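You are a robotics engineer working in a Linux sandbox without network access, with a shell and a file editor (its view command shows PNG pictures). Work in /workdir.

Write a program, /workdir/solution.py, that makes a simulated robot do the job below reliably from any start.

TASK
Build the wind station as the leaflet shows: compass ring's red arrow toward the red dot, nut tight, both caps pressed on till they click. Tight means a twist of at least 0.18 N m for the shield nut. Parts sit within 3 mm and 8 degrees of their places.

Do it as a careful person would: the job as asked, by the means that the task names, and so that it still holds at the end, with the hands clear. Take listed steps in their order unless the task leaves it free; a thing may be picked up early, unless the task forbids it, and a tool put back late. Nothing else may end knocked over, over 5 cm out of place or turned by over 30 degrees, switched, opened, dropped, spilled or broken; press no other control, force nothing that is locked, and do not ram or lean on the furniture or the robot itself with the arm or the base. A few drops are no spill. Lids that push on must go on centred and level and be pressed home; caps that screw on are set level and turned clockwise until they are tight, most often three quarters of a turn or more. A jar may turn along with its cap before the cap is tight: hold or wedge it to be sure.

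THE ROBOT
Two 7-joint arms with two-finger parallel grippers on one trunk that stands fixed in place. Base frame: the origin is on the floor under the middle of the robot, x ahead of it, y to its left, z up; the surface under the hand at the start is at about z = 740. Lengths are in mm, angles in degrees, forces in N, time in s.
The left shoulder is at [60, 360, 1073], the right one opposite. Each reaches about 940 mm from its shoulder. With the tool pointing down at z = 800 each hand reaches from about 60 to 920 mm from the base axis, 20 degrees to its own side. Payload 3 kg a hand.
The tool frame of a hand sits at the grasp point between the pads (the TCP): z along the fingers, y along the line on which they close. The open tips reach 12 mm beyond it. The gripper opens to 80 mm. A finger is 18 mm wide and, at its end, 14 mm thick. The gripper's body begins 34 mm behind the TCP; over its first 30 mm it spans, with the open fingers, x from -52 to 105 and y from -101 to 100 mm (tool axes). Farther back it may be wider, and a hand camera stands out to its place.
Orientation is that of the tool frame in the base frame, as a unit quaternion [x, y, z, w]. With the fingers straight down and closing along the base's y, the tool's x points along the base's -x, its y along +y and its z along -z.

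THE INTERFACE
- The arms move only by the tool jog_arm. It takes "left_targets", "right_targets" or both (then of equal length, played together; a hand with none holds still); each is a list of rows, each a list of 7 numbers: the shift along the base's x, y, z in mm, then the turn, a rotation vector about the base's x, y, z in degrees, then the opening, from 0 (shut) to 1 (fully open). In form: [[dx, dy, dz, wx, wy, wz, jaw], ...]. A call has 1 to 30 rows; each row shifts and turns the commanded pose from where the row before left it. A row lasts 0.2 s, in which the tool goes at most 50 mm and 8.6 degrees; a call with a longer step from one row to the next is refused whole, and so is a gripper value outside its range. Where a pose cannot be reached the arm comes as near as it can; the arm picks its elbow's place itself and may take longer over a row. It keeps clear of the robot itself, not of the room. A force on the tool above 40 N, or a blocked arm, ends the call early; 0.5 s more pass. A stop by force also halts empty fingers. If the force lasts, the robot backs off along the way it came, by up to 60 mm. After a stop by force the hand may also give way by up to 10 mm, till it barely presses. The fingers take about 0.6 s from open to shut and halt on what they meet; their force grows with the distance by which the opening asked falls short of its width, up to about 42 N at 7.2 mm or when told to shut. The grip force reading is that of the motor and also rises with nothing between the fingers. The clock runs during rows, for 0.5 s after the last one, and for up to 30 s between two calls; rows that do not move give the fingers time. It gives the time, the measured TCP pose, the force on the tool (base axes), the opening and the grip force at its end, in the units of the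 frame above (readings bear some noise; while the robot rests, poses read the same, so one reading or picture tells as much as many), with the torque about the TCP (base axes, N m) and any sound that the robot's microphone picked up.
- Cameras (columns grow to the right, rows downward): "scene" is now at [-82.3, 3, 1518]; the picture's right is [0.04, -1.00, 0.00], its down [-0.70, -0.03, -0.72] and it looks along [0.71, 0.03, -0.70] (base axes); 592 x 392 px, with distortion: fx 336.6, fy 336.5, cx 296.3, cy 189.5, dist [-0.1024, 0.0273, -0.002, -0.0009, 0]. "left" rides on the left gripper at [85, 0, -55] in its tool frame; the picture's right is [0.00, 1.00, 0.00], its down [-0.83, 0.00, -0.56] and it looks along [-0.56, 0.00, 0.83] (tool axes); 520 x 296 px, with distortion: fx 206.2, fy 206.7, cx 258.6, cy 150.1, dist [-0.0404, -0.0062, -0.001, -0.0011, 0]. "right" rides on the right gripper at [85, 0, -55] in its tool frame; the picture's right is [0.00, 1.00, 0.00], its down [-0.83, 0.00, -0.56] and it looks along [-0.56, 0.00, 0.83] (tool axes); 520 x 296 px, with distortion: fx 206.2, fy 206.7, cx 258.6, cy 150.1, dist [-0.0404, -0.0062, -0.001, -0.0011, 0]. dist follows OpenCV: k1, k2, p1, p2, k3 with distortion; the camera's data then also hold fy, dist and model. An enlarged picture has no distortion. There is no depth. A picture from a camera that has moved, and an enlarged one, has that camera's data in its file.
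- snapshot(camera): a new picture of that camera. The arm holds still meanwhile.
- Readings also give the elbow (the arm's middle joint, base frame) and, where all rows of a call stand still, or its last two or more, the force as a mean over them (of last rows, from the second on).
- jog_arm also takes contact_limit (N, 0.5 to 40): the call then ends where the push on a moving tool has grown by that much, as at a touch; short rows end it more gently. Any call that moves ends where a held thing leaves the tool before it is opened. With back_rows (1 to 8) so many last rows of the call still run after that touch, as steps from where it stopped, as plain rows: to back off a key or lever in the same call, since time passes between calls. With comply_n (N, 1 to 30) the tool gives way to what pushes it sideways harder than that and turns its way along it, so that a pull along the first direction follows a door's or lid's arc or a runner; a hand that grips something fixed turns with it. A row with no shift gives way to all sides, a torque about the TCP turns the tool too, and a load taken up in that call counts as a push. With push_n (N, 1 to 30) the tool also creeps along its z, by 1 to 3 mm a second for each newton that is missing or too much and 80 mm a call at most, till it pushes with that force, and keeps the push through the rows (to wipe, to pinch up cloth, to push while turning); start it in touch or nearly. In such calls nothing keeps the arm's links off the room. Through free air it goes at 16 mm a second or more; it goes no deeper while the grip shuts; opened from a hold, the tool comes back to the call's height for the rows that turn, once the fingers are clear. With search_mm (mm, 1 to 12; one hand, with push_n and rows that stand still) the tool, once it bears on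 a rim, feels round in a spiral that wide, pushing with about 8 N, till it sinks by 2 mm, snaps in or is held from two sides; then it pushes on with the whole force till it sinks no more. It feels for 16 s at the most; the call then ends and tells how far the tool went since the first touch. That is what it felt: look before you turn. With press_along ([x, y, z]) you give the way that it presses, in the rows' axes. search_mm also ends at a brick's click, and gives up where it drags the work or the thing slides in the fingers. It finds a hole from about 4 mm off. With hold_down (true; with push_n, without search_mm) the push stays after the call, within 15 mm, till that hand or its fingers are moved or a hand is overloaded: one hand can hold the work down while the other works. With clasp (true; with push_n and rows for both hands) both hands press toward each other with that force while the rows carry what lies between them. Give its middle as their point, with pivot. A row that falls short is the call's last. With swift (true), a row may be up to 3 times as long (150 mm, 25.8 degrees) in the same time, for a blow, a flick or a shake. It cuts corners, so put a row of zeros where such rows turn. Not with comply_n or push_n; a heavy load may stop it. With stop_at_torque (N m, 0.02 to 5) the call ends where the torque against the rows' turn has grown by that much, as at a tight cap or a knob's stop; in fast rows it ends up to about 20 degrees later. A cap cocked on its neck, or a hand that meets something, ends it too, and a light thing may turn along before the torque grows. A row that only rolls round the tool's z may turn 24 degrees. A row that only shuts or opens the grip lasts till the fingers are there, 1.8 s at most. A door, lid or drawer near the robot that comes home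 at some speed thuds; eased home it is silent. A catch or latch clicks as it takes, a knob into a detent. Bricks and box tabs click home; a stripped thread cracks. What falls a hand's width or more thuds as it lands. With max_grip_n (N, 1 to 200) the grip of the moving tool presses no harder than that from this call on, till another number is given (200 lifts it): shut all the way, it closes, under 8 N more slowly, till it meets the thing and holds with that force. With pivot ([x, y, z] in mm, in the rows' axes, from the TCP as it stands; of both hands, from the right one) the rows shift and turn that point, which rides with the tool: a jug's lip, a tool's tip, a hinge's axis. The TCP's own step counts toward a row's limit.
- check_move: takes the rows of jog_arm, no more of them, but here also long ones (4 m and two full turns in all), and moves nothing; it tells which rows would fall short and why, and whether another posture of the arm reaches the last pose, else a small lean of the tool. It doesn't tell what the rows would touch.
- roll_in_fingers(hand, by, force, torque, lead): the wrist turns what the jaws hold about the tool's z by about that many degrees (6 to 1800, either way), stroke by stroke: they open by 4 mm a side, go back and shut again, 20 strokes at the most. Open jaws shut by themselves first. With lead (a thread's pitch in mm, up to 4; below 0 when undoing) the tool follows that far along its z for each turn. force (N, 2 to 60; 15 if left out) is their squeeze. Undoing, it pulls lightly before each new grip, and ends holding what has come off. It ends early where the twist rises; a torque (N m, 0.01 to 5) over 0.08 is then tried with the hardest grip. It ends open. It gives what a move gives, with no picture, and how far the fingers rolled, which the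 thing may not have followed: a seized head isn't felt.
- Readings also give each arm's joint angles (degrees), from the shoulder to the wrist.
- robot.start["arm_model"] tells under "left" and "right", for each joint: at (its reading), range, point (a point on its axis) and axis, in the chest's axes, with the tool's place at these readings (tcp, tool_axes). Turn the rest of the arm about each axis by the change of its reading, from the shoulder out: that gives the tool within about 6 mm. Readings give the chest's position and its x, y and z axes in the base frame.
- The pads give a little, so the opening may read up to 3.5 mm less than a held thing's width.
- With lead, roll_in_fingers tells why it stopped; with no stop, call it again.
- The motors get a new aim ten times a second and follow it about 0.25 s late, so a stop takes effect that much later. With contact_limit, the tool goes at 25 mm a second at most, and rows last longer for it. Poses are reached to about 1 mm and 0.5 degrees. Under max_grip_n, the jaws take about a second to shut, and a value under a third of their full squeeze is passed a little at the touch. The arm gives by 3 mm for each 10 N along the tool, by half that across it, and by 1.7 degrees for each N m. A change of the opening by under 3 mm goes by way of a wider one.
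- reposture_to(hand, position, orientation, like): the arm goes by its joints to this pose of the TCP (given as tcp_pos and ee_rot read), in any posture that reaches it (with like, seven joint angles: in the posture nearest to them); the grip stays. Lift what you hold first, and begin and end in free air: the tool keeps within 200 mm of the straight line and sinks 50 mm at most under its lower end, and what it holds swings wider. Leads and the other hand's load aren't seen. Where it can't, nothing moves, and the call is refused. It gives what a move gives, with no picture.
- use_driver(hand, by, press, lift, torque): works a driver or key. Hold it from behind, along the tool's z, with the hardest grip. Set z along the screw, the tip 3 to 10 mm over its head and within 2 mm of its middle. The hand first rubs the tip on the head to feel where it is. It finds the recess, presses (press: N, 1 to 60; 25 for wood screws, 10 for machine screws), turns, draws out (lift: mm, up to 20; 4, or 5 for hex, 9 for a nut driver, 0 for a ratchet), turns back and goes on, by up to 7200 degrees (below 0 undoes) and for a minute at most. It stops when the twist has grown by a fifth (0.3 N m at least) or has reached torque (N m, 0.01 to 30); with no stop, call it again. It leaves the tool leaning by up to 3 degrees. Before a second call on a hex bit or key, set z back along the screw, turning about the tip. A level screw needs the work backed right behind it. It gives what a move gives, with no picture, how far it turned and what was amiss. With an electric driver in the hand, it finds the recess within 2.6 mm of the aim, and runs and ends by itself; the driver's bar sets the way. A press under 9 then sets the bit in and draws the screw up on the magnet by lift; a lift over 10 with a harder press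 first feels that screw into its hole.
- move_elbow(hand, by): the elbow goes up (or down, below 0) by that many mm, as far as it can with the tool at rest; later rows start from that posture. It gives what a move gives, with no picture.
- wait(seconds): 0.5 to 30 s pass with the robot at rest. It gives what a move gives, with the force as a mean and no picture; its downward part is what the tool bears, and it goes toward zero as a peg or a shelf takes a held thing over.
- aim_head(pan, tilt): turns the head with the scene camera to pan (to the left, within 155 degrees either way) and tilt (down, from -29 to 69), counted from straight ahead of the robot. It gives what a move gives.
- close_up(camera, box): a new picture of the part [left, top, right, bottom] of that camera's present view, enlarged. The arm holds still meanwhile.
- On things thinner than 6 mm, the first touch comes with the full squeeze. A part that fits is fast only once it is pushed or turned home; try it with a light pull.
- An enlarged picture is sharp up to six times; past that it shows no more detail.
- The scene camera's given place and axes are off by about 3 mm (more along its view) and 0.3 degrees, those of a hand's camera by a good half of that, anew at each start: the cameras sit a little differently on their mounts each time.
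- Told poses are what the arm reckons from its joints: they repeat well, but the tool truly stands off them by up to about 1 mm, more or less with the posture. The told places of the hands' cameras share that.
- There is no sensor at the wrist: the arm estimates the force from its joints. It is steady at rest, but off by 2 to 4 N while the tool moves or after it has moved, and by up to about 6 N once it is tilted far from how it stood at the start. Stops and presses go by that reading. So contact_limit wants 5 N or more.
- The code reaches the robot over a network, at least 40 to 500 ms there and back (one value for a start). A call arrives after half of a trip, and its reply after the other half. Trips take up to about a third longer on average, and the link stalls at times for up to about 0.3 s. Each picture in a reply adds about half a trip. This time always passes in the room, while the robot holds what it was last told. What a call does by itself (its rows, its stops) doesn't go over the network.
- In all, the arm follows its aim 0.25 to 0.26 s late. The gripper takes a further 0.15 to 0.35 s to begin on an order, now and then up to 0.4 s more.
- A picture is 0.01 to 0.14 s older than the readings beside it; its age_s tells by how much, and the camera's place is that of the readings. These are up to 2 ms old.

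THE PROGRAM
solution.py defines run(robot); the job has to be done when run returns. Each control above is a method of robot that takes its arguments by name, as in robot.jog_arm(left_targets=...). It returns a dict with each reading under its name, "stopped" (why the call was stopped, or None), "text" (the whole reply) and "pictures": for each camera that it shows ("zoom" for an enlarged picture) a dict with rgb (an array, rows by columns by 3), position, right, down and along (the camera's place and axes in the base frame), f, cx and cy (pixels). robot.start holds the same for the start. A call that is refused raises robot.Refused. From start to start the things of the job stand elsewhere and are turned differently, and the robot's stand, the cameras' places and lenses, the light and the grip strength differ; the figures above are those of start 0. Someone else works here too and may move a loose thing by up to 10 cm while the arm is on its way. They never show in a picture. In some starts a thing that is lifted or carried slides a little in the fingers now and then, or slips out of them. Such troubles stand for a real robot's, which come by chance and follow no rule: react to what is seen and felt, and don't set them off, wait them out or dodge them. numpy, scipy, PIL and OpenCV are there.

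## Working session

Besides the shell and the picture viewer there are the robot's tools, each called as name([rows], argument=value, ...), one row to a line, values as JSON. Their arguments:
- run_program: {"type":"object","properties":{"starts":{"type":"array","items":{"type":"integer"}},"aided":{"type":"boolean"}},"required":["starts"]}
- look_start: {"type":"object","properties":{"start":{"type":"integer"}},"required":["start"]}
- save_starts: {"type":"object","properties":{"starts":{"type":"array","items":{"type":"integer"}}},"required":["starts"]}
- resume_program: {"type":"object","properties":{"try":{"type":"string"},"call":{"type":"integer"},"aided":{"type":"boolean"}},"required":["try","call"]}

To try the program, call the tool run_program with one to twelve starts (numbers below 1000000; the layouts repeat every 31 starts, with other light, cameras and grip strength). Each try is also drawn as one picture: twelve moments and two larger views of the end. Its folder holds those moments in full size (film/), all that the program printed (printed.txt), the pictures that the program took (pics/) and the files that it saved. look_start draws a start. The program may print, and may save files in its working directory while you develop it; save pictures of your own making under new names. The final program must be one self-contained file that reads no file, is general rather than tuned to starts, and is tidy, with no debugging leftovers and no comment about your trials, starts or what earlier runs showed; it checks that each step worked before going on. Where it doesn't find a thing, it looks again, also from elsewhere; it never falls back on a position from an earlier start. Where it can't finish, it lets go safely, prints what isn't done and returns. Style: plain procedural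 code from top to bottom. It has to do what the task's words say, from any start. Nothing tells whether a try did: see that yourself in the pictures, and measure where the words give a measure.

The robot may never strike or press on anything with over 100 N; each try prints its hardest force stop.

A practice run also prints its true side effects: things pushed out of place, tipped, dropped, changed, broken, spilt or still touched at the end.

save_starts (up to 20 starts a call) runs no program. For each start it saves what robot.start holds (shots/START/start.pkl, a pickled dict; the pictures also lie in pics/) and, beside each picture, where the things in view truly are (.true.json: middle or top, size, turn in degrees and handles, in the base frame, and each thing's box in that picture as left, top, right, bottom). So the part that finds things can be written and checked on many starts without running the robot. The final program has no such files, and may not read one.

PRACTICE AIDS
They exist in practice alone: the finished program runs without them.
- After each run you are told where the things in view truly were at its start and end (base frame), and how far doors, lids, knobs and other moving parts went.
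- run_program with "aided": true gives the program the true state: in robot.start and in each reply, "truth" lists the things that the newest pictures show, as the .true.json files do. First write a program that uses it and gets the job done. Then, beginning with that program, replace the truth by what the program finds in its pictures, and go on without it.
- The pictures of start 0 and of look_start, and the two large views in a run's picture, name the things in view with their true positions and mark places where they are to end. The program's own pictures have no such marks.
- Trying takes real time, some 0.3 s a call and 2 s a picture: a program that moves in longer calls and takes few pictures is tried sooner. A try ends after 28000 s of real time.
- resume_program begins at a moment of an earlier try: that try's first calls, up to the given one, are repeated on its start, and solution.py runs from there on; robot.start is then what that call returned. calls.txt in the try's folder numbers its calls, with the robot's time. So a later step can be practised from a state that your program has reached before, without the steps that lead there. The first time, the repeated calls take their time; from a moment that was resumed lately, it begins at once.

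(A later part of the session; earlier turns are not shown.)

```bash
cd /workdir && cat src/d_robot.py src/f_handle.py
```

```text
# ---------------------------------------------------------------- moving

SIDE = {"left": 1, "right": -1}
OTHER = {"left": "right", "right": "left"}
FULL_GAP = 80.0
HIGH = TABLE + 190
ELBOW_UP = [0, 10, 0, 125, 0, 50, -120]


def connect(robot):
    """The record that all steps share: readings, commanded poses, camera data and the known things."""
    job = {"robot": robot, "now": dict(robot.start), "beam": None, "mounted": [], "things": [], "load": None,
           "lifted": None, "offered": None, "spent": [], "clicked": False, "homes": {}, "aim": {}, "gap": {},
           "shoulder": {}, "stretch": {}, "lens": {}, "mount": {}, "offsets": {}, "fix": {}}
    for camera, picture in robot.start["pictures"].items():
        job["lens"][camera] = {"f": picture["f"], "centre": np.array([picture["cx"], picture["cy"]]),
                               "size": np.array(picture["rgb"].shape[1::-1]), "k": picture.get("dist", (0, 0))[:2]}
        job["fix"][camera] = np.eye(4)
        job["mount"][camera] = camera_pose(picture)
    for hand in SIDE:
        joints = np.array(robot.start["arm_model"][hand]["point"]) + robot.start["chest position"]
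        job["shoulder"][hand] = joints[0]
        job["stretch"][hand] = length(joints[3] - joints[0]) + length(joints[4] - joints[3])
        job["aim"][hand] = tool_pose(job, hand)
        job["gap"][hand] = FULL_GAP
        job["offsets"][hand] = np.zeros((0, 7))
        job["mount"][hand] = inverse(tool_pose(job, hand)) @ job["mount"][hand]
    return job


def call(job, control, **arguments):
    reply = getattr(job["robot"], control)(**arguments)
    job["now"].update(reply)
    job["clicked"] |= any(sound in str(reply.get("heard")) for sound in ("snap", "click"))
    return reply


def tool_pose(job, hand):
    pose = shift(*job["now"][hand + "_tcp_pos"])
    pose[:3, :3] = Rotation.from_quat(job["now"][hand + "_ee_rot"]).as_matrix()
    return pose


def leaning(point, azimuth, lean):
    """The tool at the point, its fingers tipped from straight down toward the azimuth, its camera on top."""
    return shift(*point) @ turn(z=azimuth) @ turn(y=-lean) @ turn(x=180)


def outward(job, hand, point):
    return bearing_of(point - job["shoulder"][hand])


def spare_reach(job, hand, pose):
    """By how much the arm could stretch farther than the tool pose needs."""
    shoulder = carried(inverse(pose), job["shoulder"][hand])
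    return job["stretch"][hand] - np.hypot(length(shoulder[:2]) - 88, shoulder[2] + 207)


def attitude(job, hand, pose):
    """How the tool is tipped from straight down (about x and y) and how far the wrist is swung from outward."""
    axis = np.array([pose[1, 2], -pose[0, 2]])
    tip = axis * (180 - tilt_of(pose)) / max(length(axis), 1e-9)
    swing = (yaw_of(turn(*-tip) @ pose) - outward(job, hand, pose[:3, 3])) * SIDE[hand]
    return np.r_[tip, 135 + wrapped(swing - 135)]


def ease(job, hand, pose):
    """The smaller of the arm's spare reach and the wrist's spare swing at the tool pose."""
    swing = attitude(job, hand, pose)[2]
    return min(spare_reach(job, hand, pose) - 5, swing + 20, 290 - swing)


def way_to(job, hand, start, goal, stride):
    """The poses, one for each row, on the straight way from start to goal."""
    first, last = attitude(job, hand, start), attitude(job, hand, goal)
    line = goal[:3, 3] - start[:3, 3]
    count = int(length(line) / stride) + 1
    while True:
        poses = [start]
        for share in np.arange(1, count + 1) / count:
            point, (tip_x, tip_y, swing) = start[:3, 3] + share * line, first + share * (last - first)
            azimuth = outward(job, hand, point) + swing * SIDE[hand]
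            poses.append(shift(*point) @ turn(tip_x, tip_y) @ turn(z=azimuth) @ turn(x=180))
        sharpest = max(length(step_between(before, after)[3:]) for before, after in zip(poses, poses[1:]))
        if sharpest < 8.3:
            return poses[1:]
        count = int(count * sharpest / 8.3) + 1


def play(job, hand, poses, gaps=None, **options):
    """Runs through the poses, one a row. Gives the last reply; where the tool ends elsewhere, that is the new aim."""
    rows = []
    for pose, gap in zip(poses, gaps or [job["gap"][hand]] * len(poses)):
        step = step_between(job["aim"][hand], pose)
        count = int(max(length(step[:3]) / 49, length(step[3:]) / 8.5)) + 1
        step = (step / count).round(1)
        job["aim"][hand], job["gap"][hand] = nudged(job["aim"][hand], count * step), gap
        rows += [step.tolist() + [float(np.clip(gap / FULL_GAP, 0, 1))]] * count
    for begin in range(0, len(rows), 30):
        reply = call(job, "jog_arm", **{hand + "_targets": rows[begin:begin + 30]}, **options)
        if reply["stopped"]:
            break
    error = step_between(job["aim"][hand], tool_pose(job, hand))
    if reply["stopped"] or length(error[:3]) > 2 or length(error[3:]) > 1:
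        job["aim"][hand] = tool_pose(job, hand)
    return reply


def way_through(job, hand, goals, stride):
    """The poses from the present aim through the goals, with a rest at each corner."""
    poses = [job["aim"][hand]]
    for goal in goals:
        if length(step_between(poses[-1], goal)) > 0.15:
            poses += way_to(job, hand, poses[-1], goal, stride) + [goal]
    return poses


def feel(job, hand, *goals, stride=40.0, gap=None, **options):
    """Sets the fingers' gap, then moves through the goals. Gives the reason if it was stopped on the way."""
    poses = way_through(job, hand, goals, stride)
    if gap in (None, job["gap"][hand]):
        poses, gap = poses[1:], job["gap"][hand]
    return play(job, hand, poses, [gap] * len(poses), **options)["stopped"] if poses else None


def move(job, hand, *goals, **options):
    stopped = feel(job, hand, *goals, **options)
    if stopped:
        raise Mishap(f"a move of the {hand} hand was {stopped}")


def set_gap(job, hand, gap, **options):
    play(job, hand, [job["aim"][hand]], [gap], **options)


def press(job, hand, force, **options):
    play(job, hand, [job["aim"][hand]] * 5, push_n=force, press_along=[0, 0, -1], **options)
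    job["aim"][hand] = tool_pose(job, hand)


def settle(job, hand, goal, within):
    """Makes up for what the joints' friction keeps the tool from the goal."""
    for _ in range(3):
        error = step_between(tool_pose(job, hand), goal)
        if length(error[:2]) < within and abs(error[2]) < 0.9:
            break
        move(job, hand, nudged(job["aim"][hand], error * [0.8, 0.8, 0.8, 0.5, 0.5, 0.5]))


def elbow_strayed(job, hand, by):
    return np.abs(np.subtract(job["now"][hand + "_joint angles"], ELBOW_UP))[[0, 2, 4]].max() > by


def park(job, hand):
    """Takes the hand out of the way, and brings its elbow back up if it has strayed."""
    rest = leaning([480, 500 * SIDE[hand], HIGH + 50], 70 * SIDE[hand], 0)
    if length(step_between(job["aim"][hand], rest)) > 5:
        move(job, hand, at_level(job["aim"][hand], HIGH), rest, stride=48)
        if elbow_strayed(job, hand, 45):
            call(job, "reposture_to", hand=hand, position=rest[:3, 3].tolist(), like=ELBOW_UP,
                 orientation=Rotation.from_matrix(rest[:3, :3]).as_quat().tolist())
            job["aim"][hand] = tool_pose(job, hand)


# ---------------------------------------------------------------- looking

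def tool_in_picture(job, hand, picture):
    """The tool's pose when the picture was taken, in the terms of the arm's readings.

    The two differ by one offset along the base's axes and one along the tool's; all pictures so far give them.
    """
    tool = camera_pose(picture) @ inverse(job["mount"][hand])
    axes = np.c_[np.eye(3), tool[:3, :3]]
    rows = job["offsets"][hand] = np.r_[job["offsets"][hand], np.c_[axes, (tool_pose(job, hand) - tool)[:3, 3]]]
    return shift(*axes @ np.linalg.lstsq(rows[:, :6], rows[:, 6], rcond=0.02)[0]) @ tool


def close_up(job, camera, points, margin):
    """A close-up that shows the points with a margin round them."""
    lens = job["lens"][camera]
    pose = job["mount"][camera] if camera == "scene" else tool_pose(job, camera) @ job["mount"][camera]
    local = carried(inverse(pose @ job["fix"][camera]), points)
    depth = np.maximum(local[:, 2:], 30)
    flat = np.vstack([local[:, :2] - margin, local[:, :2] + margin]) / np.vstack([depth, depth])
    bend = np.minimum((flat ** 2).sum(1, keepdims=True), 2)
    pixels = lens["centre"] + lens["f"] * flat * (1 + lens["k"][0] * bend + lens["k"][1] * bend ** 2)
    low, high = np.clip(pixels.min(0), 0, lens["size"]), np.clip(pixels.max(0), 0, lens["size"])
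    half = lens["size"] / 2 * np.clip(((high - low) / lens["size"]).max(), 1 / 6, 0.9)
    middle = np.clip((low + high) / 2, half, lens["size"] - half)
    box = np.r_[middle - half, middle + half].round(1).clip(0, np.tile(lens["size"], 2))
    picture = call(job, "close_up", camera=camera, box=box.tolist())["pictures"]["zoom"]
    if camera == "scene":
        return as_view(picture, camera_pose(picture) @ job["fix"][camera])
    tool = tool_in_picture(job, camera, picture)
    fingers = finger_shape(job["now"][camera + "_width"]), tool
    return dict(as_view(picture, tool @ job["mount"][camera] @ job["fix"][camera], [fingers]), tool=tool)


def in_tool_frame(view):
    back = inverse(view["tool"])
    return dict(view, pose=back @ view["pose"], screens=[(model, back @ pose) for model, pose in view["screens"]])


def calibrate(job, hand):
    """Finds how the hand's camera sits on its mount from its picture of the open fingers."""
    for x, y in ((640, 480), (720, 520), (700, 420)):
        move(job, hand, leaning([x, y * SIDE[hand], HIGH], 10 * SIDE[hand], 40), gap=FULL_GAP, stride=48)
        fingers = finger_shape(job["now"][hand + "_width"])
        view = in_tool_frame(close_up(job, hand, carried(tool_pose(job, hand), [[0, -55, 3], [0, 55, 3]]), 6))
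        pose, support = search(fingers, [shift(x) for x in np.arange(-7.5, 8, 1.5)], dict(view, screens=[]), 7,
                               (4, 4, 4, 0.1, 0.02, 0.1), (1, 2), 6)
        if support > 0.5:
            job["fix"][hand] = inverse(job["mount"][hand]) @ inverse(pose) @ view["pose"]
            return
    raise Mishap(f"the {hand} camera does not show the fingers clearly")
# ---------------------------------------------------------------- what is where

def without(things, *but):
    return [thing for thing in things if not any(thing is other for other in but)]


def of_kind(things, *kinds):
    return [thing for thing in things if thing["kind"] in kinds]


def station(job):
    return [job["beam"]] + job["mounted"]


def as_bodies(things, change=np.eye(4)):
    return [(MODELS[thing["kind"]], change @ thing["pose"]) for thing in things]


def obstacles(job, *but):
    return as_bodies(without(station(job) + job["things"], *but))


def hand_bodies(pose, gap):
    return [(HAND, pose), (finger_shape(round(gap)), pose)]


def opening_for(width):
    return min(width + 14, FULL_GAP)


def load_bodies(job, pose):
    return [(MODELS[job["load"]["kind"]], pose @ job["load"]["held"])] if job["load"] else []


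def displace(things, change):
    for thing in things:
        thing["pose"] = change @ thing["pose"]


def travel(job, hand, goal, gap=None):
    """Takes the hand to the goal on the lowest way that keeps it and its load clear of all known things."""
    park(job, OTHER[hand])
    bodies, opening = obstacles(job), gap or job["now"][hand + "_width"]
    for again in (False, True):
        if again or elbow_strayed(job, hand, 125):
            park(job, hand)
        for level in range(55 if job["load"] else 95, 216, 20):
            first, last = at_level(job["aim"][hand], TABLE + level), at_level(goal, TABLE + level)
            if all(clearance(hand_bodies(pose, opening) + load_bodies(job, pose), bodies) > 8
                   for pose in way_to(job, hand, first, last, 15)):
                break
        move(job, hand, first, last, goal, gap=gap)
        if length(step_between(job["aim"][hand], goal)) < 12:
            return
    raise Mishap(f"the {hand} arm falls short of where it should go")


def screens_near(job, spot, *but):
    """The known things that may hide something at the spot; a little lower, so as not to hide what lies on them."""
    return [(model, raised(pose, -1.2)) for model, pose in obstacles(job, *but)
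            if length(pose[:3, 3] - spot) < model["radius"] + 110]


def look_at(job, hand, thing, span, spread, turns=(0,), heights=(0,)):
    """Fits a thing anew to a close-up from the hand. Gives its pose and the share of its edges that were found."""
    model = MODELS[thing["kind"]]
    points = carried(thing["pose"], model["corners"])
    view = close_up(job, hand, points, span + 2)
    view["screens"] += load_bodies(job, view["tool"]) + screens_near(job, points.mean(0), thing)
    poses = [nudged(thing["pose"], [0, 0, height, 0, 0, angle]) for angle in turns for height in heights]
    return search(model, poses, view, span, spread, tries=5)


def follow(job, hand, things, *arguments):
    """Looks at the first of the things, and moves all of them as it has moved. Gives that change."""
    pose, support = look_at(job, hand, things[0], *arguments)
    if support < 0.33:
        raise Mishap(f"the {things[0]['kind']} is not where it was")
    change = pose @ inverse(things[0]["pose"])
    displace(things, change)
    return change


def measure_beam(job):
    """Fits the beam to two views of the right hand's camera. Gives the shift that this made."""
    beam, views = job["beam"]["pose"], []
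    for post in (POST_X, 0):
        spot = carried(beam, [post, -75, 165])
        travel(job, "right", leaning(spot, outward(job, "right", spot), 35), FULL_GAP)
        views.append(close_up(job, "right", carried(beam, block(post - 40, post + 40, 45, 24, 70)), 12))
        views[-1]["screens"] += as_bodies(job["mounted"])
    pose, _ = search(MODELS["beam"], [beam], views[0], 18, (9, 9, 0, 0, 0, 1))
    pose, support = refine(MODELS["beam"], pose, views, (3, 3, 1, 0, 0, 1), 2.0)
    if support < 0.33:
        raise Mishap("the hand's camera does not find the base")
    displace(station(job), pose @ inverse(beam))
    return shift(*(pose - beam)[:2, 3])


# ---------------------------------------------------------------- picking and placing

PINCH = np.array([-5.5, 0.0, 8.8])
ANY = range(0, 360, 15)
# The grips of each kind in order of choice: the point of it (x, z) that the fingertips pinch, its width there,
# the hand's leans in order of choice, and the turns about its axis at which it can be gripped.
BY_HEAD = [((-3, 5.8), 12.8, (21, 15, 27, 10, 32), [0])]
GRIPS = {
    "shield plate": [((0, 15.5), 19, (34, 40), ANY)], "shield roof": [((0, 15.5), 19, (28, 22, 36), ANY)],
    "shield nut": [((0, 9.5), 29.5, (30, 22, 38), ANY)],
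    "compass ring": [((0, 5.8), 58, (35, 31), turns) for turns in ([210], [90, 150, 270], ANY)],
    "bearing": [((0, 4.8), 22, (22, 14, 28), ANY)], "cap": [((0, 6.5), 21, (18, 24, 12), ANY)],
    "rotor hub": [((-SOCKET_X - 3.5, 6.5), 16.7, (15, 8, 22), [60, 180, 300]),
                  ((-SOCKET_X - 3.5, 11), 16.7, (15, 8, 2, 22, 30), [60, 180, 300]), ((0, 21.6), 18.7, (20, 14), ANY)],
    "vane hub": [((0, 15), 18.7, (20, 14, 28), [0, 180]), ((0, 21.6), 18.7, (20, 14), ANY)],
    "scoop": BY_HEAD, "pointer": BY_HEAD, "tail": BY_HEAD,
}


def grip_pose(point, angle, lean):
    """The tool in the frame of a part that it holds."""
    return turn(z=angle) @ leaning([point[0], 0, point[1]], 0, lean) @ shift(*-PINCH)


def seat_turns(kind):
    """The turns about its axis at which a kind may sit in its place."""
    return [0] if LOOKS[kind][1] == 360 else ANY


def around(job, part):
    """What is in the way of a hand at the part. Its own holder counts as lower: the fingers are meant to come near."""
    return [(model, raised(pose, -7 * (model is MODELS.get(HOLDER.get(part["kind"])))))
            for model, pose in obstacles(job, part)]


def merit(job, hand, pose, gap, bodies):
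    """How good a tool pose is to come down on, up to 8; below zero where it is out of reach or touches something."""
    margin = min(ease(job, hand, pose), ease(job, hand, raised(pose, 60)), 8)
    for height in (0, 15, 30):
        if margin > 0:
            margin = clearance(hand_bodies(raised(pose, height), gap), bodies, margin)
    return margin * (1 - abs(attitude(job, hand, pose)[2] - 5) / 1000)


def grip_plans(job, hand, part, seat):
    """For each grip and lean, the best turns at which to take the part and to put it on its seat."""
    bodies, standing = around(job, part), upright(part["pose"])
    for point, width, leans, turns in GRIPS[part["kind"]]:
        pairs = [(angle, (angle + step) % 360) for angle in turns for step in seat_turns(part["kind"])]
        for lean in leans:
            picks = {angle: merit(job, hand, standing @ grip_pose(point, angle, lean), opening_for(width), bodies)
                     for angle in turns}
            places = {end: 3 * merit(job, hand, raised(seat, 4) @ grip_pose(point, end, lean), width + 8, bodies)
                      for end in {end for _, end in pairs}}
            angle, end = max(pairs, key=lambda pair: sorted([picks[pair[0]], places[pair[1]]]))
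            yield {"merit": min(picks[angle], places[end]), "hand": hand, "part": part, "width": width,
                   "grip": grip_pose(point, angle, lean), "seat": seat @ turn(z=end - angle), "at seat": places[end]}


def choose_grip(job, hands, parts, seat):
    """The first plan that leaves ample room, or else the best one."""
    best = {"merit": -np.inf}
    for plan in (plan for hand in hands for part in parts for plan in grip_plans(job, hand, part, seat)):
        best = max(best, plan, key=lambda entry: entry["merit"])
        if best["merit"] > 5:
            break
    return best


def holds(job, load):
    return 0.93 * load["width"] - 3.5 < job["now"][load["hand"] + "_width"] < load["width"] + 2


def grasp(job, hand, part, goal, width, gap):
    """Brings the open fingers to the goal, shuts them on the part and makes it the load."""
    if not feel(job, hand, goal, gap=gap, stride=5, contact_limit=9):
        settle(job, hand, goal, 0.9)
    if length((tool_pose(job, hand) - goal)[:3, 3]) > 3:
        raise Mishap(f"the fingers do not get round the {part['kind']}")
    set_gap(job, hand, 0)
    load = dict(part, hand=hand, width=width, held=inverse(tool_pose(job, hand)) @ part["pose"])
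    if not holds(job, load):
        raise Mishap(f"the fingers missed the {part['kind']}")
    job["load"], job["lifted"], job["things"] = load, part["kind"], without(job["things"], part)


def pick(job, hand, parts, seat):
    """Takes one of the parts, by choice with this hand. Gives the seat, turned to suit the grip."""
    swing = 8 if parts[0]["kind"] in HUB else LOOKS[parts[0]["kind"]][1] // 2
    for _ in range(3):
        plan = choose_grip(job, [hand, OTHER[hand]], parts, seat)
        hand, part = plan["hand"], plan["part"]
        if plan["merit"] < 0.5:
            raise Mishap(f"no {part['kind']} lies where a hand can grip it")
        part["doubted"] = True
        travel(job, hand, raised(upright(part["pose"]) @ plan["grip"], 50), FULL_GAP)
        change = follow(job, hand, [part], 10, (5, 5, 0.3, 0, 0, 5 * (swing > 0)), range(-swing, swing + 1, 4))
        if abs(yaw_of(change)) < 10:
            break
    grasp(job, hand, part, upright(part["pose"]) @ plan["grip"], plan["width"], opening_for(plan["width"]))
    move(job, hand, raised(job["aim"][hand], 26), stride=7)
    return plan["seat"]


def check_load(job):
    """Finds from a close-up how the part sits between the fingers. Tells whether it has slid.

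    It may be where it was, near there or anywhere; each of these has to fit clearly better than the one before.
    """
    load = job["load"]
    model, hand, held = MODELS[load["kind"]], load["hand"], load["held"]
    view = in_tool_frame(close_up(job, hand, carried(tool_pose(job, hand) @ held, model["corners"]), 7))
    rolls, loose = load["kind"] in ("compass ring", "rotor hub", "vane hub"), (3, 0.6, 3, 1, 6, 1)
    poses = [nudged(held, [0, 0, 0, 0, tip, 0]) @ turn(z=roll)
             for tip in range(-36, 37, 6) for roll in range(-18 * rolls, 18 * rolls + 1, 6)]
    fits = [search(model, [held], view, 0.8, (0.6, 0.6, 0.4, 1, 0.7, 1)), search(model, [held], view, 0.8, loose),
            search(model, poses, view, 10, loose, (0, 2), 8)]
    choice = np.argmax([support - 0.05 * rank for rank, (_, support) in enumerate(fits)])
    if not holds(job, load) or fits[choice][1] < 0.4:
        raise Mishap(f"the {load['kind']} does not sit in the fingers as it should")
    load["held"] = fits[choice][0]
    return choice > 0


def best_seat(job, seat):
    """The seat turned to suit the way the load is held."""
    load, bodies = job["load"], obstacles(job)
    seats = [seat @ turn(z=angle) for angle in seat_turns(load["kind"])]
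    merits = [merit(job, load["hand"], raised(option, 4) @ inverse(load["held"]), load["width"] + 8, bodies)
              for option in seats]
    if max(merits) < 0:
        raise Mishap(f"the {load['kind']} has slid too far in the fingers")
    return seats[np.argmax(merits)]


def find_pin(job, hand, seat):
    """Moves the station to where a close-up shows the pin of the seat. Gives that change."""
    beam = job["beam"]["pose"]
    x = POST_X * round(carried(inverse(beam), seat[:3, 3])[0] / POST_X)
    view = close_up(job, hand, carried(beam, block(x - 12, x + 12, 12, 70, 108)), 10)
    view["screens"] += load_bodies(job, view["tool"])
    for part in job["mounted"]:
        to_axis = (beam @ shift(x) - part["pose"])[:2, 3]
        if length(to_axis) < 9:
            displace([part], shift(*to_axis))
    post = assembly([(shape(post_solids(x)), beam)] + as_bodies(job["mounted"]))
    pose, rough = search(post, [beam], view, 8, (5, 5, 0, 0, 0, 0))
    view["screens"] += as_bodies(job["mounted"], raised(pose, -1.2) @ inverse(beam))
    pose, fine = search(shape(post_solids(x)[-1:]), [pose], view, 2, (1, 1, 0, 0, 0, 0))
    if min(rough, fine) < 0.33:
        raise Mishap("the base is not where it was")
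    displace(station(job), pose @ inverse(beam))
    return pose @ inverse(beam)


def line_up(job, seat, top, hub):
    """Carries the load to beside the top of its pin or socket. Gives the seat as the camera sees it from there."""
    hand = job["load"]["hand"]
    over = raised(seat @ inverse(job["load"]["held"]), top + 16)
    travel(job, hand, shift(*carried(turn(z=yaw_of(over)), [-20, -32, 12] if hub else [-48, 0, 0])) @ over)
    if hub:
        return follow(job, hand, on_hub(job, hub), 3, (1, 1, 0, 0, 0, 5), range(-15, 16, 3)) @ seat
    return find_pin(job, hand, seat) @ seat


def hover(job, seat, top):
    """Holds the load upright over its pin or socket, however it sits in the fingers. Gives the seat, turned to suit."""
    for _ in range(3):
        move(job, job["load"]["hand"], raised(seat @ inverse(job["load"]["held"]), top + 13), stride=20)
        if not check_load(job):
            break
        seat = best_seat(job, seat)
    return seat


def lower(job, seat, entry):
    """Lets the load down onto its pin or into its socket, met at entry over the seat. Tells whether it got there."""
    hand, goal = job["load"]["hand"], seat @ inverse(job["load"]["held"])
    if feel(job, hand, raised(goal, entry + 2.5), stride=5, contact_limit=9):
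        return False
    settle(job, hand, raised(goal, entry + 2.5), 0.45)
    for searches in range(4):
        aim, off = job["aim"][hand], (tool_pose(job, hand) - goal)[:3, 3]
        if off[2] < 1.5 or length(off[:2]) > 6:
            break
        slow = np.clip(off[2] - entry + 4, 0, off[2])
        depths = np.r_[np.arange(1.5, slow, 1.5), np.linspace(slow, off[2], int((off[2] - slow) / 4) + 2), off[2]]
        stopped = play(job, hand, [raised(aim, -depth) for depth in depths], contact_limit=8)["stopped"]
        if stopped and searches < 2 and tool_pose(job, hand)[2, 3] > goal[2, 3] + 3:
            press(job, hand, 6, search_mm=3.5)
    off = (tool_pose(job, hand) - goal)[:3, 3]
    return off[2] < (6 if entry > 10 else 3) and length(off[:2]) < 6


def release(job):
    hand, width = job["load"]["hand"], job["load"]["width"]
    job["load"] = None
    move(job, hand, raised(job["aim"][hand], 22), gap=width + 9, stride=8)
    move(job, hand, raised(job["aim"][hand], 25), gap=FULL_GAP)


def lay_down(job, side):
    """Sets the load down as near to upright as the grip allows, by choice on that side of the table. Gives the spot."""
    load, bodies, options = job["load"], obstacles(job), []
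    hand, held, model = load["hand"], load["held"], MODELS[load["kind"]]
    can_stand = load["kind"] not in HUB and tilt_of(held) > 70
    lean, roll = (min(180 - tilt_of(held), 48), -bearing_of(held[:3, 2])) if can_stand else (10, 0)
    spots = lattice(40, np.array([60, 0, 0]), np.array([0, 480, 0])) + [TABLE_FRONT + 140, 0, TABLE]
    for spot, aside in itertools.product(spots, (20, -20, 55)):
        tool = leaning(spot, outward(job, hand, spot) + aside * SIDE[hand], lean) @ turn(z=roll)
        moving = hand_bodies(tool, opening_for(load["width"])) + load_bodies(job, tool)
        place = shift(*spot - np.r_[carried(tool @ held, model["middle"])[:2], lowest(moving)])
        if min(ease(job, hand, place @ tool), ease(job, hand, raised(place @ tool, 50))) > 5:
            room = clearance([(body, place @ pose) for body, pose in moving], bodies, 30)
            options += [(room - length(spot - spots.mean(0) - [0, 150 * side, 0]) / 20, place @ tool)] * bool(room > 4)
    if not options:
        raise Mishap(f"there is no room to set the {load['kind']} down")
    tool = max(options, key=lambda option: option[0])[1]
    travel(job, hand, raised(tool, 30))
    feel(job, hand, raised(tool, 0.8), stride=4, contact_limit=6)
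    release(job)
    return carried(tool @ held, model["middle"])


def sits_on(kind, pose, seat):
    askew = abs(wrapped(yaw_of(pose) - yaw_of(seat))) * (LOOKS[kind][1] == 360)
    return -4 < pose[2, 3] - seat[2, 3] < 2.5 and tilt_of(pose) < 6 and askew < 20


def is_seated(job, hand, part):
    """Checks by a close-up, and by another from farther back if need be, that a part sits where it should."""
    period = LOOKS[part["kind"]][1]
    for back in (0, 30):
        move(job, hand, job["aim"][hand] @ shift(-back, 0, -back))
        pose, support = look_at(job, hand, part, 3, (1, 1, 3, 1, 1, 5 * (period > 0)),
                                range(-12, 13, 4) if period else (0,), (-2, 0, 2, 5, 9))
        if support > 0.4 and sits_on(part["kind"], pose, part["pose"]):
            return True
    return False


def take_as_mounted(job, part):
    job["mounted"].append(part)
    job.update(lifted=None, offered=None, spent=[])
```

```bash
cd /workdir && cat src/i_run.py src/y_debug.py
```

```text
# ---------------------------------------------------------------- the leaflet

# For each kind: the height of its seat over the table, and by how much it is higher when it meets its pin or socket.
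SEATS = {"shield plate": (25, 86), "shield roof": (79, 32), "shield nut": (NUT_START, 7), "compass ring": (38, 28),
         "bearing": (66, 42), "rotor hub": (73, 35), "vane hub": (73, 35), "cap": (98, 10)}
PLATE_PITCH = 18.0


def fetch(job, hand, kind, seat):
    """Gets a part of the kind into the fingers; one that has strayed comes first. Gives the seat, turned to suit."""
    for _ in range(4):
        parts = of_kind(job["things"], kind)
        parts.sort(key=lambda part: length(part["pose"][:3, 3] - job["shoulder"][hand]))
        parts = [part for part in parts if part["doubted"]][:1] or (parts[-1:] if kind in HUB else parts)
        if not parts:
            raise Mishap(f"no {kind} is in sight")
        if tilt_of(parts[0]["pose"]) < 7:
            for rack in of_kind(job["things"], HOLDER.get(kind)):
                if not without(parts, *in_rack(job, rack)) and choose_grip(job, [hand], parts, seat)["merit"] < 3:
                    fetch_rack(job, hand, rack, parts[0], seat)
            if choose_grip(job, [hand, OTHER[hand]], parts, seat)["merit"] > 1:
                return pick(job, hand, parts, seat)
        if take_stray(job, hand, parts[0], seat) and kind in HUB:
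            return best_seat(job, seat)
        if not examine(job, kind, lay_down(job, SIDE[hand])):
            break
    raise Mishap(f"the {kind} does not lie as it was set down")


def seat_load(job, seat, entry, hub):
    """Brings the load home to its seat, lining it up anew if it jams. Gives the seat as it was last seen."""
    kind, hand = job["load"]["kind"], job["load"]["hand"]
    top, short = 70 if kind == "compass ring" else entry, 3 * (kind == "cap")
    for _ in range(3):
        seat = line_up(job, seat, top, hub)
        job["offered"] = {"kind": kind, "hand": hand, "entry": entry,
                          "pose": inverse((hub or job["beam"])["pose"]) @ seat}
        job["clicked"] = False
        seat = hover(job, seat, top)
        if lower(job, raised(seat, short), entry - short) and (kind != "cap" or clicks_home(job, seat)):
            return seat
        move(job, hand, at_level(job["aim"][hand], (seat @ inverse(job["load"]["held"]))[2, 3] + top + 13), stride=6)
    raise Mishap(f"the {kind} does not go down to its seat")


def mount(job, hand, kind, number=1):
    """Puts the part of that kind and number in its place: on the middle rod, or on the post on the hand's side."""
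    if len(of_kind(job["mounted"], kind)) == number:
        return
    post, hub = 0 if kind.startswith("shield") else -POST_X * SIDE[hand], None
    if kind in HUB:
        hub, = of_kind(job["mounted"], HUB[kind])
        seat, entry = free_socket(job, hand, hub), PEG
    else:
        below = PLATE_PITCH * (number - 1) * (kind == "shield plate")
        seat = job["beam"]["pose"] @ shift(post, 0, SEATS[kind][0] + below) @ turn(z=-90)
        entry = SEATS[kind][1] - below
    seat = fetch(job, hand, kind, seat)
    hand = job["load"]["hand"]
    part = {"kind": kind, "pose": seat_load(job, seat, entry, hub)}
    if kind != "cap":
        release(job)
        if not is_seated(job, hand, part):
            raise Mishap(f"the {kind} does not sit in its place")
    take_as_mounted(job, part)
    if hub or kind in HUB.values():
        follow(job, hand, on_hub(job, hub or part), 3, (1, 1, 0, 0, 0, 5), range(-30, 31, 5))


STEPS = [
    ("setting up the left camera", calibrate, "left"),
    ("setting up the right camera", calibrate, "right"),
    ("finding the parts", survey),
    ("the first plate", mount, "right", "shield plate", 1),
    ("the second plate", mount, "right", "shield plate", 2),
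    ("the third plate", mount, "right", "shield plate", 3),
    ("the roof", mount, "right", "shield roof"),
    ("setting on the nut", mount, "right", "shield nut"),
    ("tightening the nut", tighten, "right"),
    ("the compass ring", mount, "right", "compass ring"),
    ("the vane's bearing", mount, "right", "bearing", 1),
    ("the rotor's bearing", mount, "left", "bearing", 2),
    ("the rotor hub", mount, "left", "rotor hub"),
    ("the vane hub", mount, "right", "vane hub"),
    ("the vane's cap", mount, "right", "cap", 1),
    ("the rotor's cap", mount, "left", "cap", 2),
    ("the first scoop", mount, "left", "scoop", 1),
    ("the second scoop", mount, "left", "scoop", 2),
    ("the third scoop", mount, "left", "scoop", 3),
    ("the tail", mount, "right", "tail"),
    ("the pointer", mount, "right", "pointer"),
]
TIDYING = [
    ("putting the scoops' rack back", return_rack, "left", "scoop rack"),
    ("putting the vane's rack back", return_rack, "right", "vane rack"),
    ("turning the rotor as the leaflet shows", align_hub, "left", "scoop", 0, 120),
    ("turning the vane as the leaflet shows", align_hub, "right", "pointer", 180, 360),
]


# ---------------------------------------------------------------- the whole job

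TRIES = 7


def let_go(job):
    """Draws back the empty hands, sets down what is still held, and parks the arms."""
    if job["load"] and not holds(job, job["load"]):
        job["load"] = None
    for hand in SIDE:
        aim = job["aim"][hand] = tool_pose(job, hand)
        if job["load"] and job["load"]["hand"] == hand:
            feel(job, hand, at_level(aim, TABLE + 150), stride=8)
        else:
            back = aim @ shift(z=-70 * (tilt_of(aim) < 150 and aim[2, 3] > HIGH))
            gap = opening_for(job["now"][hand + "_width"])
            feel(job, hand, at_level(back, HIGH), gap=gap, stride=15, max_grip_n=200)
    if job["load"]:
        lay_down(job, SIDE[job["load"]["hand"]])
    for hand in SIDE:
        park(job, hand)


def attempt(job, name, action, *arguments):
    """Does a step; after a mishap it lets go, looks at everything anew and tries again. Tells whether it got done."""
    for tries in range(TRIES):
        try:
            if tries and action is not let_go:
                let_go(job)
                if job["beam"]:
                    survey(job)
            action(job, *arguments)
            return True
        except (Mishap, job["robot"].Refused) as trouble:
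            print(f"Trouble with {name}: {trouble}")
    return False


def run(robot):
    job = connect(robot)
    left_over = list(STEPS)
    while left_over and attempt(job, *left_over[0]):
        del left_over[0]
    left_over += [step for step in TIDYING + [("clearing the hands", let_go)] if not attempt(job, *step)]
    print("Not done: " + ", ".join(step[0] for step in left_over) if left_over else "The wind station is built.")


# ---------------------------------------------------------------- development only
import pickle, time, base64, zlib
from PIL import Image
DBG = {"n": 0, "depth": 0, "quiet": False, "job": None, "views": [], "calls": 0}


def P(pose):
    r = Rotation.from_matrix(pose[:3, :3]).as_euler("ZYX", degrees=True)
    return "[%.2f %.2f %.2f | y%.1f p%.1f r%.1f]" % (*pose[:3, 3], *r)


def name_of(model):
    return next((k for k, m in MODELS.items() if m is model), "other")


def overlay(model, pose, view, support, guess):
    im = np.ascontiguousarray(view["rgb"].clip(0, 255).astype(np.uint8))
    DBG["n"] += 1
    DBG["views"].append({"n": DBG["n"], "rgb": im.copy(), "pose": view["pose"], "f": view["f"], "centre": view["centre"],
                         "fit": pose, "guess": guess, "kind": name_of(model), "tool": view.get("tool"),
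                         "screens": [(name_of(m), m["high"], p) for m, p in view["screens"]]})
    for u, v in outline(view, visible_edges(model, pose, view))[1].round().astype(int):
        im[v, u] = (255, 0, 255); im[v, u + 1] = (255, 255, 0)
    cv2.putText(im, "%d %s %.2f" % (DBG["n"], name_of(model), support), (3, im.shape[0] - 6), 0, 0.5, (255, 255, 0), 1, cv2.LINE_AA)
    Image.fromarray(im).save("f%03d.jpg" % DBG["n"], quality=88)
    print("   FIT %d %s %.2f %s d=%s" % (DBG["n"], name_of(model), support, P(pose), step_between(guess, pose).round(1).tolist()), DBG.get("creep"))


def watched(inner, first):
    def outer(model, poses, view, *a, **k):
        DBG["depth"] += 1
        try:
            fit = inner(model, poses, view, *a, **k)
        finally:
            DBG["depth"] -= 1
        for v in view if isinstance(view, list) else [view]:
            if DBG["depth"] == 0 and "tint" not in v:
                overlay(model, fit[0], v, fit[1], first(poses))
        return fit
    return outer


search = watched(search, lambda poses: poses[len(poses) // 2])
refine = watched(refine, lambda pose: pose)
plain_call, plain_stock = call, take_stock


def call(job, control, **arguments):
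    DBG["job"] = job
    before = dict(job["now"])
    reply = plain_call(job, control, **arguments)
    if control == "close_up":
        h = arguments["camera"]
        if h != "scene":
            DBG["creep"] = (np.array(job["now"][h + "_tcp_pos"]) - before[h + "_tcp_pos"]).round(1).tolist() if h + "_tcp_pos" in reply else "none"
        if reply.get("truth"):
            DBG.setdefault("truth", []).append((job["now"]["clock"], DBG["n"] + 1, reply["truth"]))
        return reply
    hands = [h for h in SIDE if h + "_targets" in arguments or arguments.get("hand") == h] or [DBG.get("hand", "right")]
    DBG["hand"] = h = hands[0]
    n = job["now"]
    extra = {k: v for k, v in arguments.items() if "targets" not in k}
    print(" %6.1f %s %s %s F%s T%s w%.1f g%.0f q%s %s %s" % (n["clock"], h[0], control[:3], n[h + "_tcp_pos"], n[h + "_force"], n[h + "_wrist_torque"],
          n[h + "_width"], n[h + "_grip_force"], np.round(n[h + "_joint angles"]).astype(int).tolist(), extra or "", (reply["stopped"] or "")[:75]))
    for line in reply["text"].split("\n"):
        if line and not line.startswith(("left_", "right_", "chest", "head", "clock", "truth", "left joints", "right joints", "stopped in")):
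            print("        >>", line[:260])
    return reply


def take_stock(view, *a, **k):
    things = plain_stock(view, *a, **k)
    im = np.ascontiguousarray(view["rgb"].clip(0, 255).astype(np.uint8))
    for t in things:
        for u, v in outline(view, visible_edges(MODELS[t["kind"]], t["pose"], view))[1].round().astype(int):
            im[v, u] = (255, 0, 255); im[v, u + 1] = (255, 255, 0)
    DBG["n"] += 1
    Image.fromarray(im).save("s%03d.jpg" % DBG["n"], quality=88)
    print("   STOCK", DBG["n"], len(things), [(t["kind"], t["pose"][:2, 3].round().tolist(), round(float(t.get("score", 0)), 2)) for t in things])
    return things


def checkpoint(job, tag):
    state = {k: v for k, v in job.items() if k not in ("robot", "now")}
    pickle.dump(state, open("ck_%s.pkl" % tag, "wb"))
    if tag == "end":
        pickle.dump(DBG["views"], open("views.pkl", "wb"))
        pickle.dump(DBG.get("truth"), open("truth.pkl", "wb"))
    print("CHECKPOINT", tag, "clock", job["now"]["clock"])


def restored(robot, blob):
    job = pickle.loads(zlib.decompress(base64.b64decode(blob)))
    job.update(robot=robot, now=dict(robot.start))
    call(job, "wait", seconds=0.5)
    return job


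plain_pick, plain_lower, plain_slide, plain_attempt, plain_run, plain_recover = grasp, lower, plan_slide, attempt, run, let_go
plain_sits, plain_locate, plain_lift, plain_spots = sits_on, locate, choose_lift, odd_spots
plain_print = print


def print(*a):
    if a and str(a[0]).startswith("Trouble with"):
        DBG.setdefault("troubles", []).append((DBG.get("step"), a[0].split(": ", 1)[1][:90]))
        plain_print(*a)
        mark(DBG["job"], "t%d" % len(DBG["troubles"]))
        return
    if a and str(a[0]).startswith("Not done"):
        DBG.setdefault("troubles", []).append(a[0][:60])
    plain_print(*a)


def sits_on(kind, pose, seat):
    r = plain_sits(kind, pose, seat)
    print("SITS", kind, r, step_between(seat, pose).round(1).tolist())
    return r


def locate(job, kind, views, spot):
    DBG["depth"] += 1
    try:
        pose = plain_locate(job, kind, views, spot)
    finally:
        DBG["depth"] -= 1
    print("LOCATE", kind, spot.round().tolist(), None if pose is None else (P(pose), round(tilt_of(pose))))
    for v in views:
        overlay(MODELS[kind], shift(z=-500) if pose is None else pose, v, 0, shift(*spot))
    return pose


def choose_lift(job, part, *a):
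    r = plain_lift(job, part, *a)
    if not r:
        return print("LIFT none")
    hand, way, pose = r
    print("LIFT", part["kind"], hand, "w %.1f" % way["width"], way["suits"], "lean %.0f" % (180 - tilt_of(pose)), P(pose))
    return hand, way, pose


def odd_spots(job, view, kind):
    spots = plain_spots(job, view, kind)
    print("SPOTS", kind, [s[:2].round().tolist() for s in spots])
    return spots


def grasp(job, hand, part, goal, width, gap):
    print("PLAN", hand, part["kind"], P(goal), "w", width, "grip", P(inverse(part["pose"]) @ goal))
    return plain_pick(job, hand, part, goal, width, gap)


def lower(job, seat, entry):
    print("GOAL", P(seat @ inverse(job["load"]["held"])))
    try:
        return plain_lower(job, seat, entry)
    finally:
        print("PART", step_between(seat, tool_pose(job, job["load"]["hand"]) @ job["load"]["held"]).round(1).tolist())


def plan_slide(job, hand, rack, *a):
    r = plain_slide(job, hand, rack, *a)
    print("DRAG", P(rack["pose"]), P(r[2]), P(r[3]), round(180 - tilt_of(r[0])), round(r[1]))
    return r


plain_hand_over, plain_lay, plain_shove = hand_over, lay_down, plan_drag


def plan_drag(job, part):
    r = plain_shove(job, part)
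    print("SHOVE", r and (r[0], round(r[1]), P(r[2]), r[3].round()))
    return r


def hand_over(job, *a):
    mark(job, "h%d" % DBG["n"])
    print("HANDOVER", job["load"]["kind"], job["load"]["hand"], P(job["load"]["held"]))
    return plain_hand_over(job, *a)


def lay_down(job, side):
    r = plain_lay(job, side)
    print("LAID", r.round())
    return r


def mark(job, tag):
    call(job, "wait", seconds=0.5)
    checkpoint(job, tag)


def attempt(job, name, action, *arguments):
    DBG["step"] = DBG.get("step", 0) + 1
    mark(job, "%02d" % DBG["step"])
    print("STEP", DBG["step"], action.__name__, [a for a in arguments if not isinstance(a, dict)])
    return plain_attempt(job, name, action, *arguments)


def guarded(inner, robot):
    try:
        inner(robot)
    except Exception as error:
        import traceback
        print(traceback.format_exc())
        DBG.setdefault("troubles", []).append(("CRASH", repr(error)[:200]))
    mark(DBG["job"], "end")
    print("\n" * 2300, "TROUBLES", DBG.get("troubles"), "step", DBG.get("step"))


def run(robot):
    guarded(plain_run, robot)
```

```bash
cd /workdir && ls runs | tail -12; grep -v '^$' runs/047_start9032/printed.txt | cut -c1-260 | tail -70; tail -40 runs/047_start9032/solution.py | cut -c1-200
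```

```text
040_start6021
040_start7014
040_start8008
040_start9032
041_start193
041_start194
041_start523
041_start9032
042_start9032
043_start9032
045_start9032
047_start9032
[837.9, -163.7, 875.7] [-0.3, -0.4, 0.9] 30.0   
[837.5, -163.4, 900.8] [0.0, 0.1, 0.1] 80.0   
[832.5, -164.9, 880.6] [1.1, -1.3, 1.4] 0.0   
[832.7, -164.7, 872.2] [0.0, 0.3, 1.3] 0.0  S 
[833.6, -164.7, 871.6] [-3.1, -1.1, 18.1] 0.0   18
[830.9, -165.6, 886.6] [0.4, 0.1, 0.2] 0.0   
[832.7, -165.3, 879.9] [1.1, -0.1, 1.1] 0.0   
[832.9, -165.4, 872.0] [0.6, -0.1, 2.6] 0.0  S 
[834.4, -164.7, 871.5] [-2.0, -0.9, 26.2] 0.0   27
[830.8, -166.3, 881.8] [0.8, -0.4, 1.4] 0.0   
[830.8, -166.3, 881.9] [0.8, -0.4, 1.3] 80.0   
[839.2, -162.6, 888.9] [0.2, 0.2, 0.5] 80.0   
[839.4, -162.7, 858.9] [1.4, 0.0, 1.6] 35.5   
[839.4, -162.6, 859.0] [1.4, -0.3, 2.0] 20.3   
RETRY
[839.3, -162.6, 878.6] [0.8, -0.2, 0.9] 20.3   
[789.0, -177.5, 882.0] [0.3, 0.8, 0.6] 20.3   
[834.6, -163.0, 878.2] [0.9, 0.0, 1.0] 20.3   
[827.8, -165.3, 881.4] [0.2, 0.1, 1.4] 20.3   
[827.9, -165.4, 871.1] [0.8, 0.0, 1.3] 20.3   
[828.6, -165.7, 860.1] [3.7, 0.1, 2.2] 20.3   
[828.3, -165.9, 882.2] [1.3, -1.1, 1.0] 30.0   
[828.0, -165.2, 908.2] [0.6, -0.1, 2.0] 80.0   
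[832.1, -164.2, 879.6] [0.5, -0.2, 1.0] 0.0   
[832.4, -164.2, 869.1] [-0.4, 0.2, 0.6] 0.0 snap S 
[832.7, -164.2, 868.9] [-7.0, -2.1, 18.5] 0.0   18
[832.2, -164.6, 887.1] [0.2, -0.1, -0.1] 0.0   
[832.3, -164.8, 886.9] [0.3, -0.3, 1.0] 80.0   
A cap has clicked home.
def run(robot):
    job = connect(robot)
    left_over = list(STEPS)
    while left_over and attempt(job, *left_over[0]):
        del left_over[0]
    left_over += [step for step in TIDYING + [("clearing the hands", let_go)] if not attempt(job, *step)]
    print("Not done: " + ", ".join(step[0] for step in left_over) if left_over else "The wind station is built.")


plain_call = call
def call(job, control, **a):
    r = plain_call(job, control, **a)
    n = job["now"]
    if control != "close_up":
        print(n["right_tcp_pos"], n["right_force"], n["right_width"], r.get("heard") or "", "S" * bool(n["stopped"]), a.get("push_n", ""))
    return r


def run(robot):
    hand = "right"
    lens = {"f": 206.2, "centre": np.array([258.6, 150.1]), "size": np.array([520, 296]), "k": (-0.04, -0.006)}
    job = {"robot": robot, "now": dict(robot.start), "clicked": False, "aim": {}, "gap": {"right": 0, "left": 80}, "things": [],
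           "shoulder": {h: np.array([60., 360 * SIDE[h], 1073]) for h in SIDE}, "stretch": {h: STRETCH for h in SIDE},
           "lens": {hand: lens}, "offsets": {hand: np.zeros((0, 7))}}
    for h in SIDE:
        job["aim"][h] = tool_pose(job, h)
    p = robot.close_up(camera=hand, box=[200, 90, 320, 170])["pictures"]["zoom"]
    m = inverse(tool_pose(job, hand)) @ camera_pose(p)
    true = m.copy(); true[:3, 3] = 84.55, -0.4, -57.4
    job["mount"], job["fix"] = {hand: m}, {hand: inverse(m) @ true}
    beam = shift(830, -31, 740) @ turn(z=-90)
    job["beam"] = {"kind": "beam", "pose": beam}
    job["mounted"] = [{"kind": k, "pose": shift(830, -166, 740 + SEATS[k][0]) @ turn(z=a)} for k, a in (("compass ring", 180), ("bearing", 0), ("vane hub", 15))]
    job["load"] = {"kind": "cap", "hand": hand, "width": 21, "held": shift(-3.5) @ inverse(grip_pose((0, 6.5), 0, 18))}
    seat = shift(830, -166, 838) @ turn(z=15)
    if not clicks_home(job, seat):
        print("RETRY")
        move(job, hand, raised(job["aim"][hand], 20), stride=6)
        seat_load(job, seat, 10, None)
STRETCH = 719.4
```

```bash
cd /workdir && ./st.sh 041_start9032 15 230 | tail -40; ./st.sh 041_start9032 16 230 | tail -22; grep -n '"cap"' src/b_models.py; grep -n "def post_solids" -A8 src/b_models.py
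```

```text
100:    "compass ring": ring_shape(), "bearing": bearing_shape(), "cap": cap_shape(), "rotor hub": hub_shape(3),
62:def post_solids(x):
63-    """The post that stands at x on the beam; its pin comes last."""
64-    spindle = lathe((4, 66), (4, 105.8), (3, 108))
65-    solids = {-POST_X: [lathe((20.3, 24), (19.5, 34), (13, 65.5)), spindle],
66-              0: [lathe((14, 24), (14, 30)), lathe((3, 30), (3, 114.8), (2, 116))],
67-              POST_X: [lathe((20, 24), (20, 38)), block(-11, 11, 11, 38, 65), spindle]}
68-    return [solid + [x, 0, 0] for solid in solids[x]]
69-
70-
```

```bash
cd /workdir && grep -n "def cap_shape" -A8 src/b_models.py; for d in runs/03[3-9]_start*; do grep -B1 -h ">>.*\(snap\|click\)" $d/printed.txt | grep -v '^--' | grep -v ">>" | sed -E 's/T\[[^]]*\]//; s/q\[[^]]*\]//' | cut -c1-150 | sed "s|^|${d#runs/} |"; done | awk 'NR%3==0' | head -60
```

```text
30:def cap_shape():
31-    return shape([lathe((10.5, 0), (10.5, 11.9), (7, 14.3), (3, 15.7))], [circle(5, 0)])
32-
33-
34-def hub_shape(arms):
35-    solids, marks = [lathe((9.35, 0), (9.35, 23.9))], [circle(4.15, 23.9), circle(5, 0)]
36-    for angle in np.arange(arms) * 360 / arms:
37-        solids += [carried(turn(z=angle), block(SOCKET_X - 8.35, SOCKET_X + 8.35, 8.35, 0, SOCKET_Z)),
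38-                   carried(turn(z=angle), block(0, SOCKET_X, 5, 0.2, 13.7))]
033_start156   694.9 r jog [829.7, -168.4, 855.1] F[-6.3, -2.3, 12.2]  w20.0 g41  {'push_n': 13, 'press_along': [0, 0, -1]} 
033_start157  1140.1 l jog [828.9, 98.4, 854.4] F[-7.7, 2.9, 11.7]  w20.3 g21  {'push_n': 13, 'press_along': [0, 0, -1]} 
033_start159   766.5 r jog [832.2, -169.8, 855.4] F[-10.1, -3.1, 12.3]  w20.0 g43  {'push_n': 13, 'press_along': [0, 0, -1]} 
033_start160   673.9 l jog [833.4, 103.6, 855.2] F[-5.6, 4.3, 12.4]  w20.1 g30  {'push_n': 13, 'press_along': [0, 0, -1]} 
033_start162   647.1 r jog [832.3, -166.8, 855.4] F[-9.8, -2.2, 13.1]  w20.2 g34  {'push_n': 13, 'press_along': [0, 0, -1]} 
033_start163   741.8 l jog [832.2, 102.4, 854.8] F[-2.5, 2.5, 11.9]  w20.2 g26  {'push_n': 13, 'press_along': [0, 0, -1]} 
033_start165   649.5 r jog [833.0, -165.8, 854.3] F[-9.2, -1.1, 14.0]  w20.0 g32  {'push_n': 13, 'press_along': [0, 0, -1]} 
033_start166   703.1 l jog [832.6, 100.8, 854.8] F[-5.2, 4.9, 12.0]  w19.9 g44  {'push_n': 13, 'press_along': [0, 0, -1]} 
034_start187   633.8 r jog [831.2, -167.6, 855.1] F[-7.2, -4.4, 11.5]  w20.1 g31  {'push_n': 13, 'press_along': [0, 0, -1]} 
034_start188   675.3 l jog [828.9, 97.6, 855.0] F[-7.4, 4.6, 12.4]  w19.8 g35  {'push_n': 13, 'press_along': [0, 0, -1]} 
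034_start190   624.6 r jog [832.1, -165.3, 854.7] F[-6.6, -3.2, 12.0]  w20.1 g23  {'push_n': 13, 'press_along': [0, 0, -1]} 
034_start191   708.6 l jog [835.0, 101.5, 854.7] F[-8.3, 2.1, 10.5]  w20.1 g37  {'push_n': 13, 'press_along': [0, 0, -1]} 
034_start193   686.9 r jog [827.3, -172.2, 854.8] F[-8.8, -2.6, 13.7]  w20.1 g29  {'push_n': 13, 'press_along': [0, 0, -1]} 
034_start194   711.5 l jog [823.4, 96.9, 855.2] F[-9.0, 0.8, 12.4]  w19.8 g43  {'push_n': 13, 'press_along': [0, 0, -1]} 
034_start196   621.2 r jog [830.6, -167.6, 853.8] F[-5.2, -0.6, 12.7]  w20.0 g44  {'push_n': 13, 'press_along': [0, 0, -1]} 
034_start197   740.6 l jog [829.3, 99.4, 854.8] F[-6.2, 1.7, 12.1]  w20.1 g27  {'push_n': 13, 'press_along': [0, 0, -1]} 
036_start44   658.9 r jog [832.4, -165.5, 855.5] F[-1.4, 0.6, 12.7]  w20.2 g25  {'push_n': 13, 'press_along': [0, 0, -1]} 
036_start45   678.7 l jog [834.7, 98.8, 855.1] F[-3.9, 1.9, 11.8]  w20.2 g29  {'push_n': 13, 'press_along': [0, 0, -1]} 
036_start47   653.8 r jog [832.2, -164.7, 854.4] F[-9.0, -1.4, 11.6]  w20.2 g22  {'push_n': 13, 'press_along': [0, 0, -1]} 
036_start48   742.5 l jog [831.9, 101.0, 854.9] F[-5.6, 4.2, 13.4]  w20.2 g34  {'push_n': 13, 'press_along': [0, 0, -1]} 
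036_start50   578.9 r jog [831.2, -166.9, 854.8] F[-5.4, -4.4, 12.9]  w20.2 g29  {'push_n': 13, 'press_along': [0, 0, -1]} 
036_start51   647.7 l jog [831.0, 101.0, 854.0] F[-8.4, 6.1, 17.3]  w19.8 g38  {'push_n': 18, 'press_along': [0, 0, -1]} 
036_start53   703.9 r jog [831.3, -168.4, 854.9] F[-8.9, -3.0, 13.0]  w20.1 g28  {'push_n': 13, 'press_along': [0, 0, -1]} 
036_start54   744.3 l jog [834.2, 102.9, 854.4] F[-11.7, 5.2, 12.2]  w19.8 g37  {'push_n': 13, 'press_along': [0, 0, -1]} 
```

```bash
cd /workdir && ls runs/047_start9032 runs/047_start9032/film runs/047_start9032/pics | head -50; ls -d runs/03[5-9]*; cat st.sh
```

```text
runs/047_start9032:
calls.txt
film
film.png
pics
printed.txt
solution.py

runs/047_start9032/film:
00_681s.png
01_681s.png
02_681s.png
03_718s.png
04_718s.png
05_718s.png
06_718s.png
07_718s.png
08_718s.png
09_732s.png
10_732s.png
11_732s.png

runs/047_start9032/pics:
379_zoom.json
379_zoom.png
396_zoom.json
396_zoom.png
398_zoom.json
398_zoom.png
400_zoom.json
400_zoom.png
runs/035_start12
runs/035_start13
runs/035_start14
runs/035_start15
runs/035_start16
runs/035_start17
runs/035_start18
runs/035_start19
runs/035_start20
runs/035_start21
runs/035_start22
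runs/035_start23
runs/036_start43
runs/036_start44
runs/036_start45
runs/036_start46
runs/036_start47
runs/036_start48
runs/036_start49
runs/036_start50
runs/036_start51
runs/036_start52
runs/036_start53
runs/036_start54
runs/037_start43
runs/038_start47
runs/039_start24
runs/039_start25
runs/039_start26
runs/039_start27
runs/039_start28
runs/039_start29
runs/039_start30
runs/039_start301
runs/039_start412
runs/039_start523
runs/039_start634
runs/039_start745
#!/bin/bash
# st.sh run step [width] : the log of one step
awk -v s="$2" '/^STEP /{on=($2==s)} on' runs/$1/printed.txt | grep -av "CHECKPOINT\|^ *$" | sed "s/ q\[[^]]*\]//; s/ T\[[^]]*\]//; s/stopped in row \([0-9]*\) ([a-z]* hand): the force on the tool changed.*/STOP\1/; s/'//g; s/, /,/g; s/^ *//; s/ jog / /; s/contact_limit: /cl/" | cut -c1-${3:-150}
```

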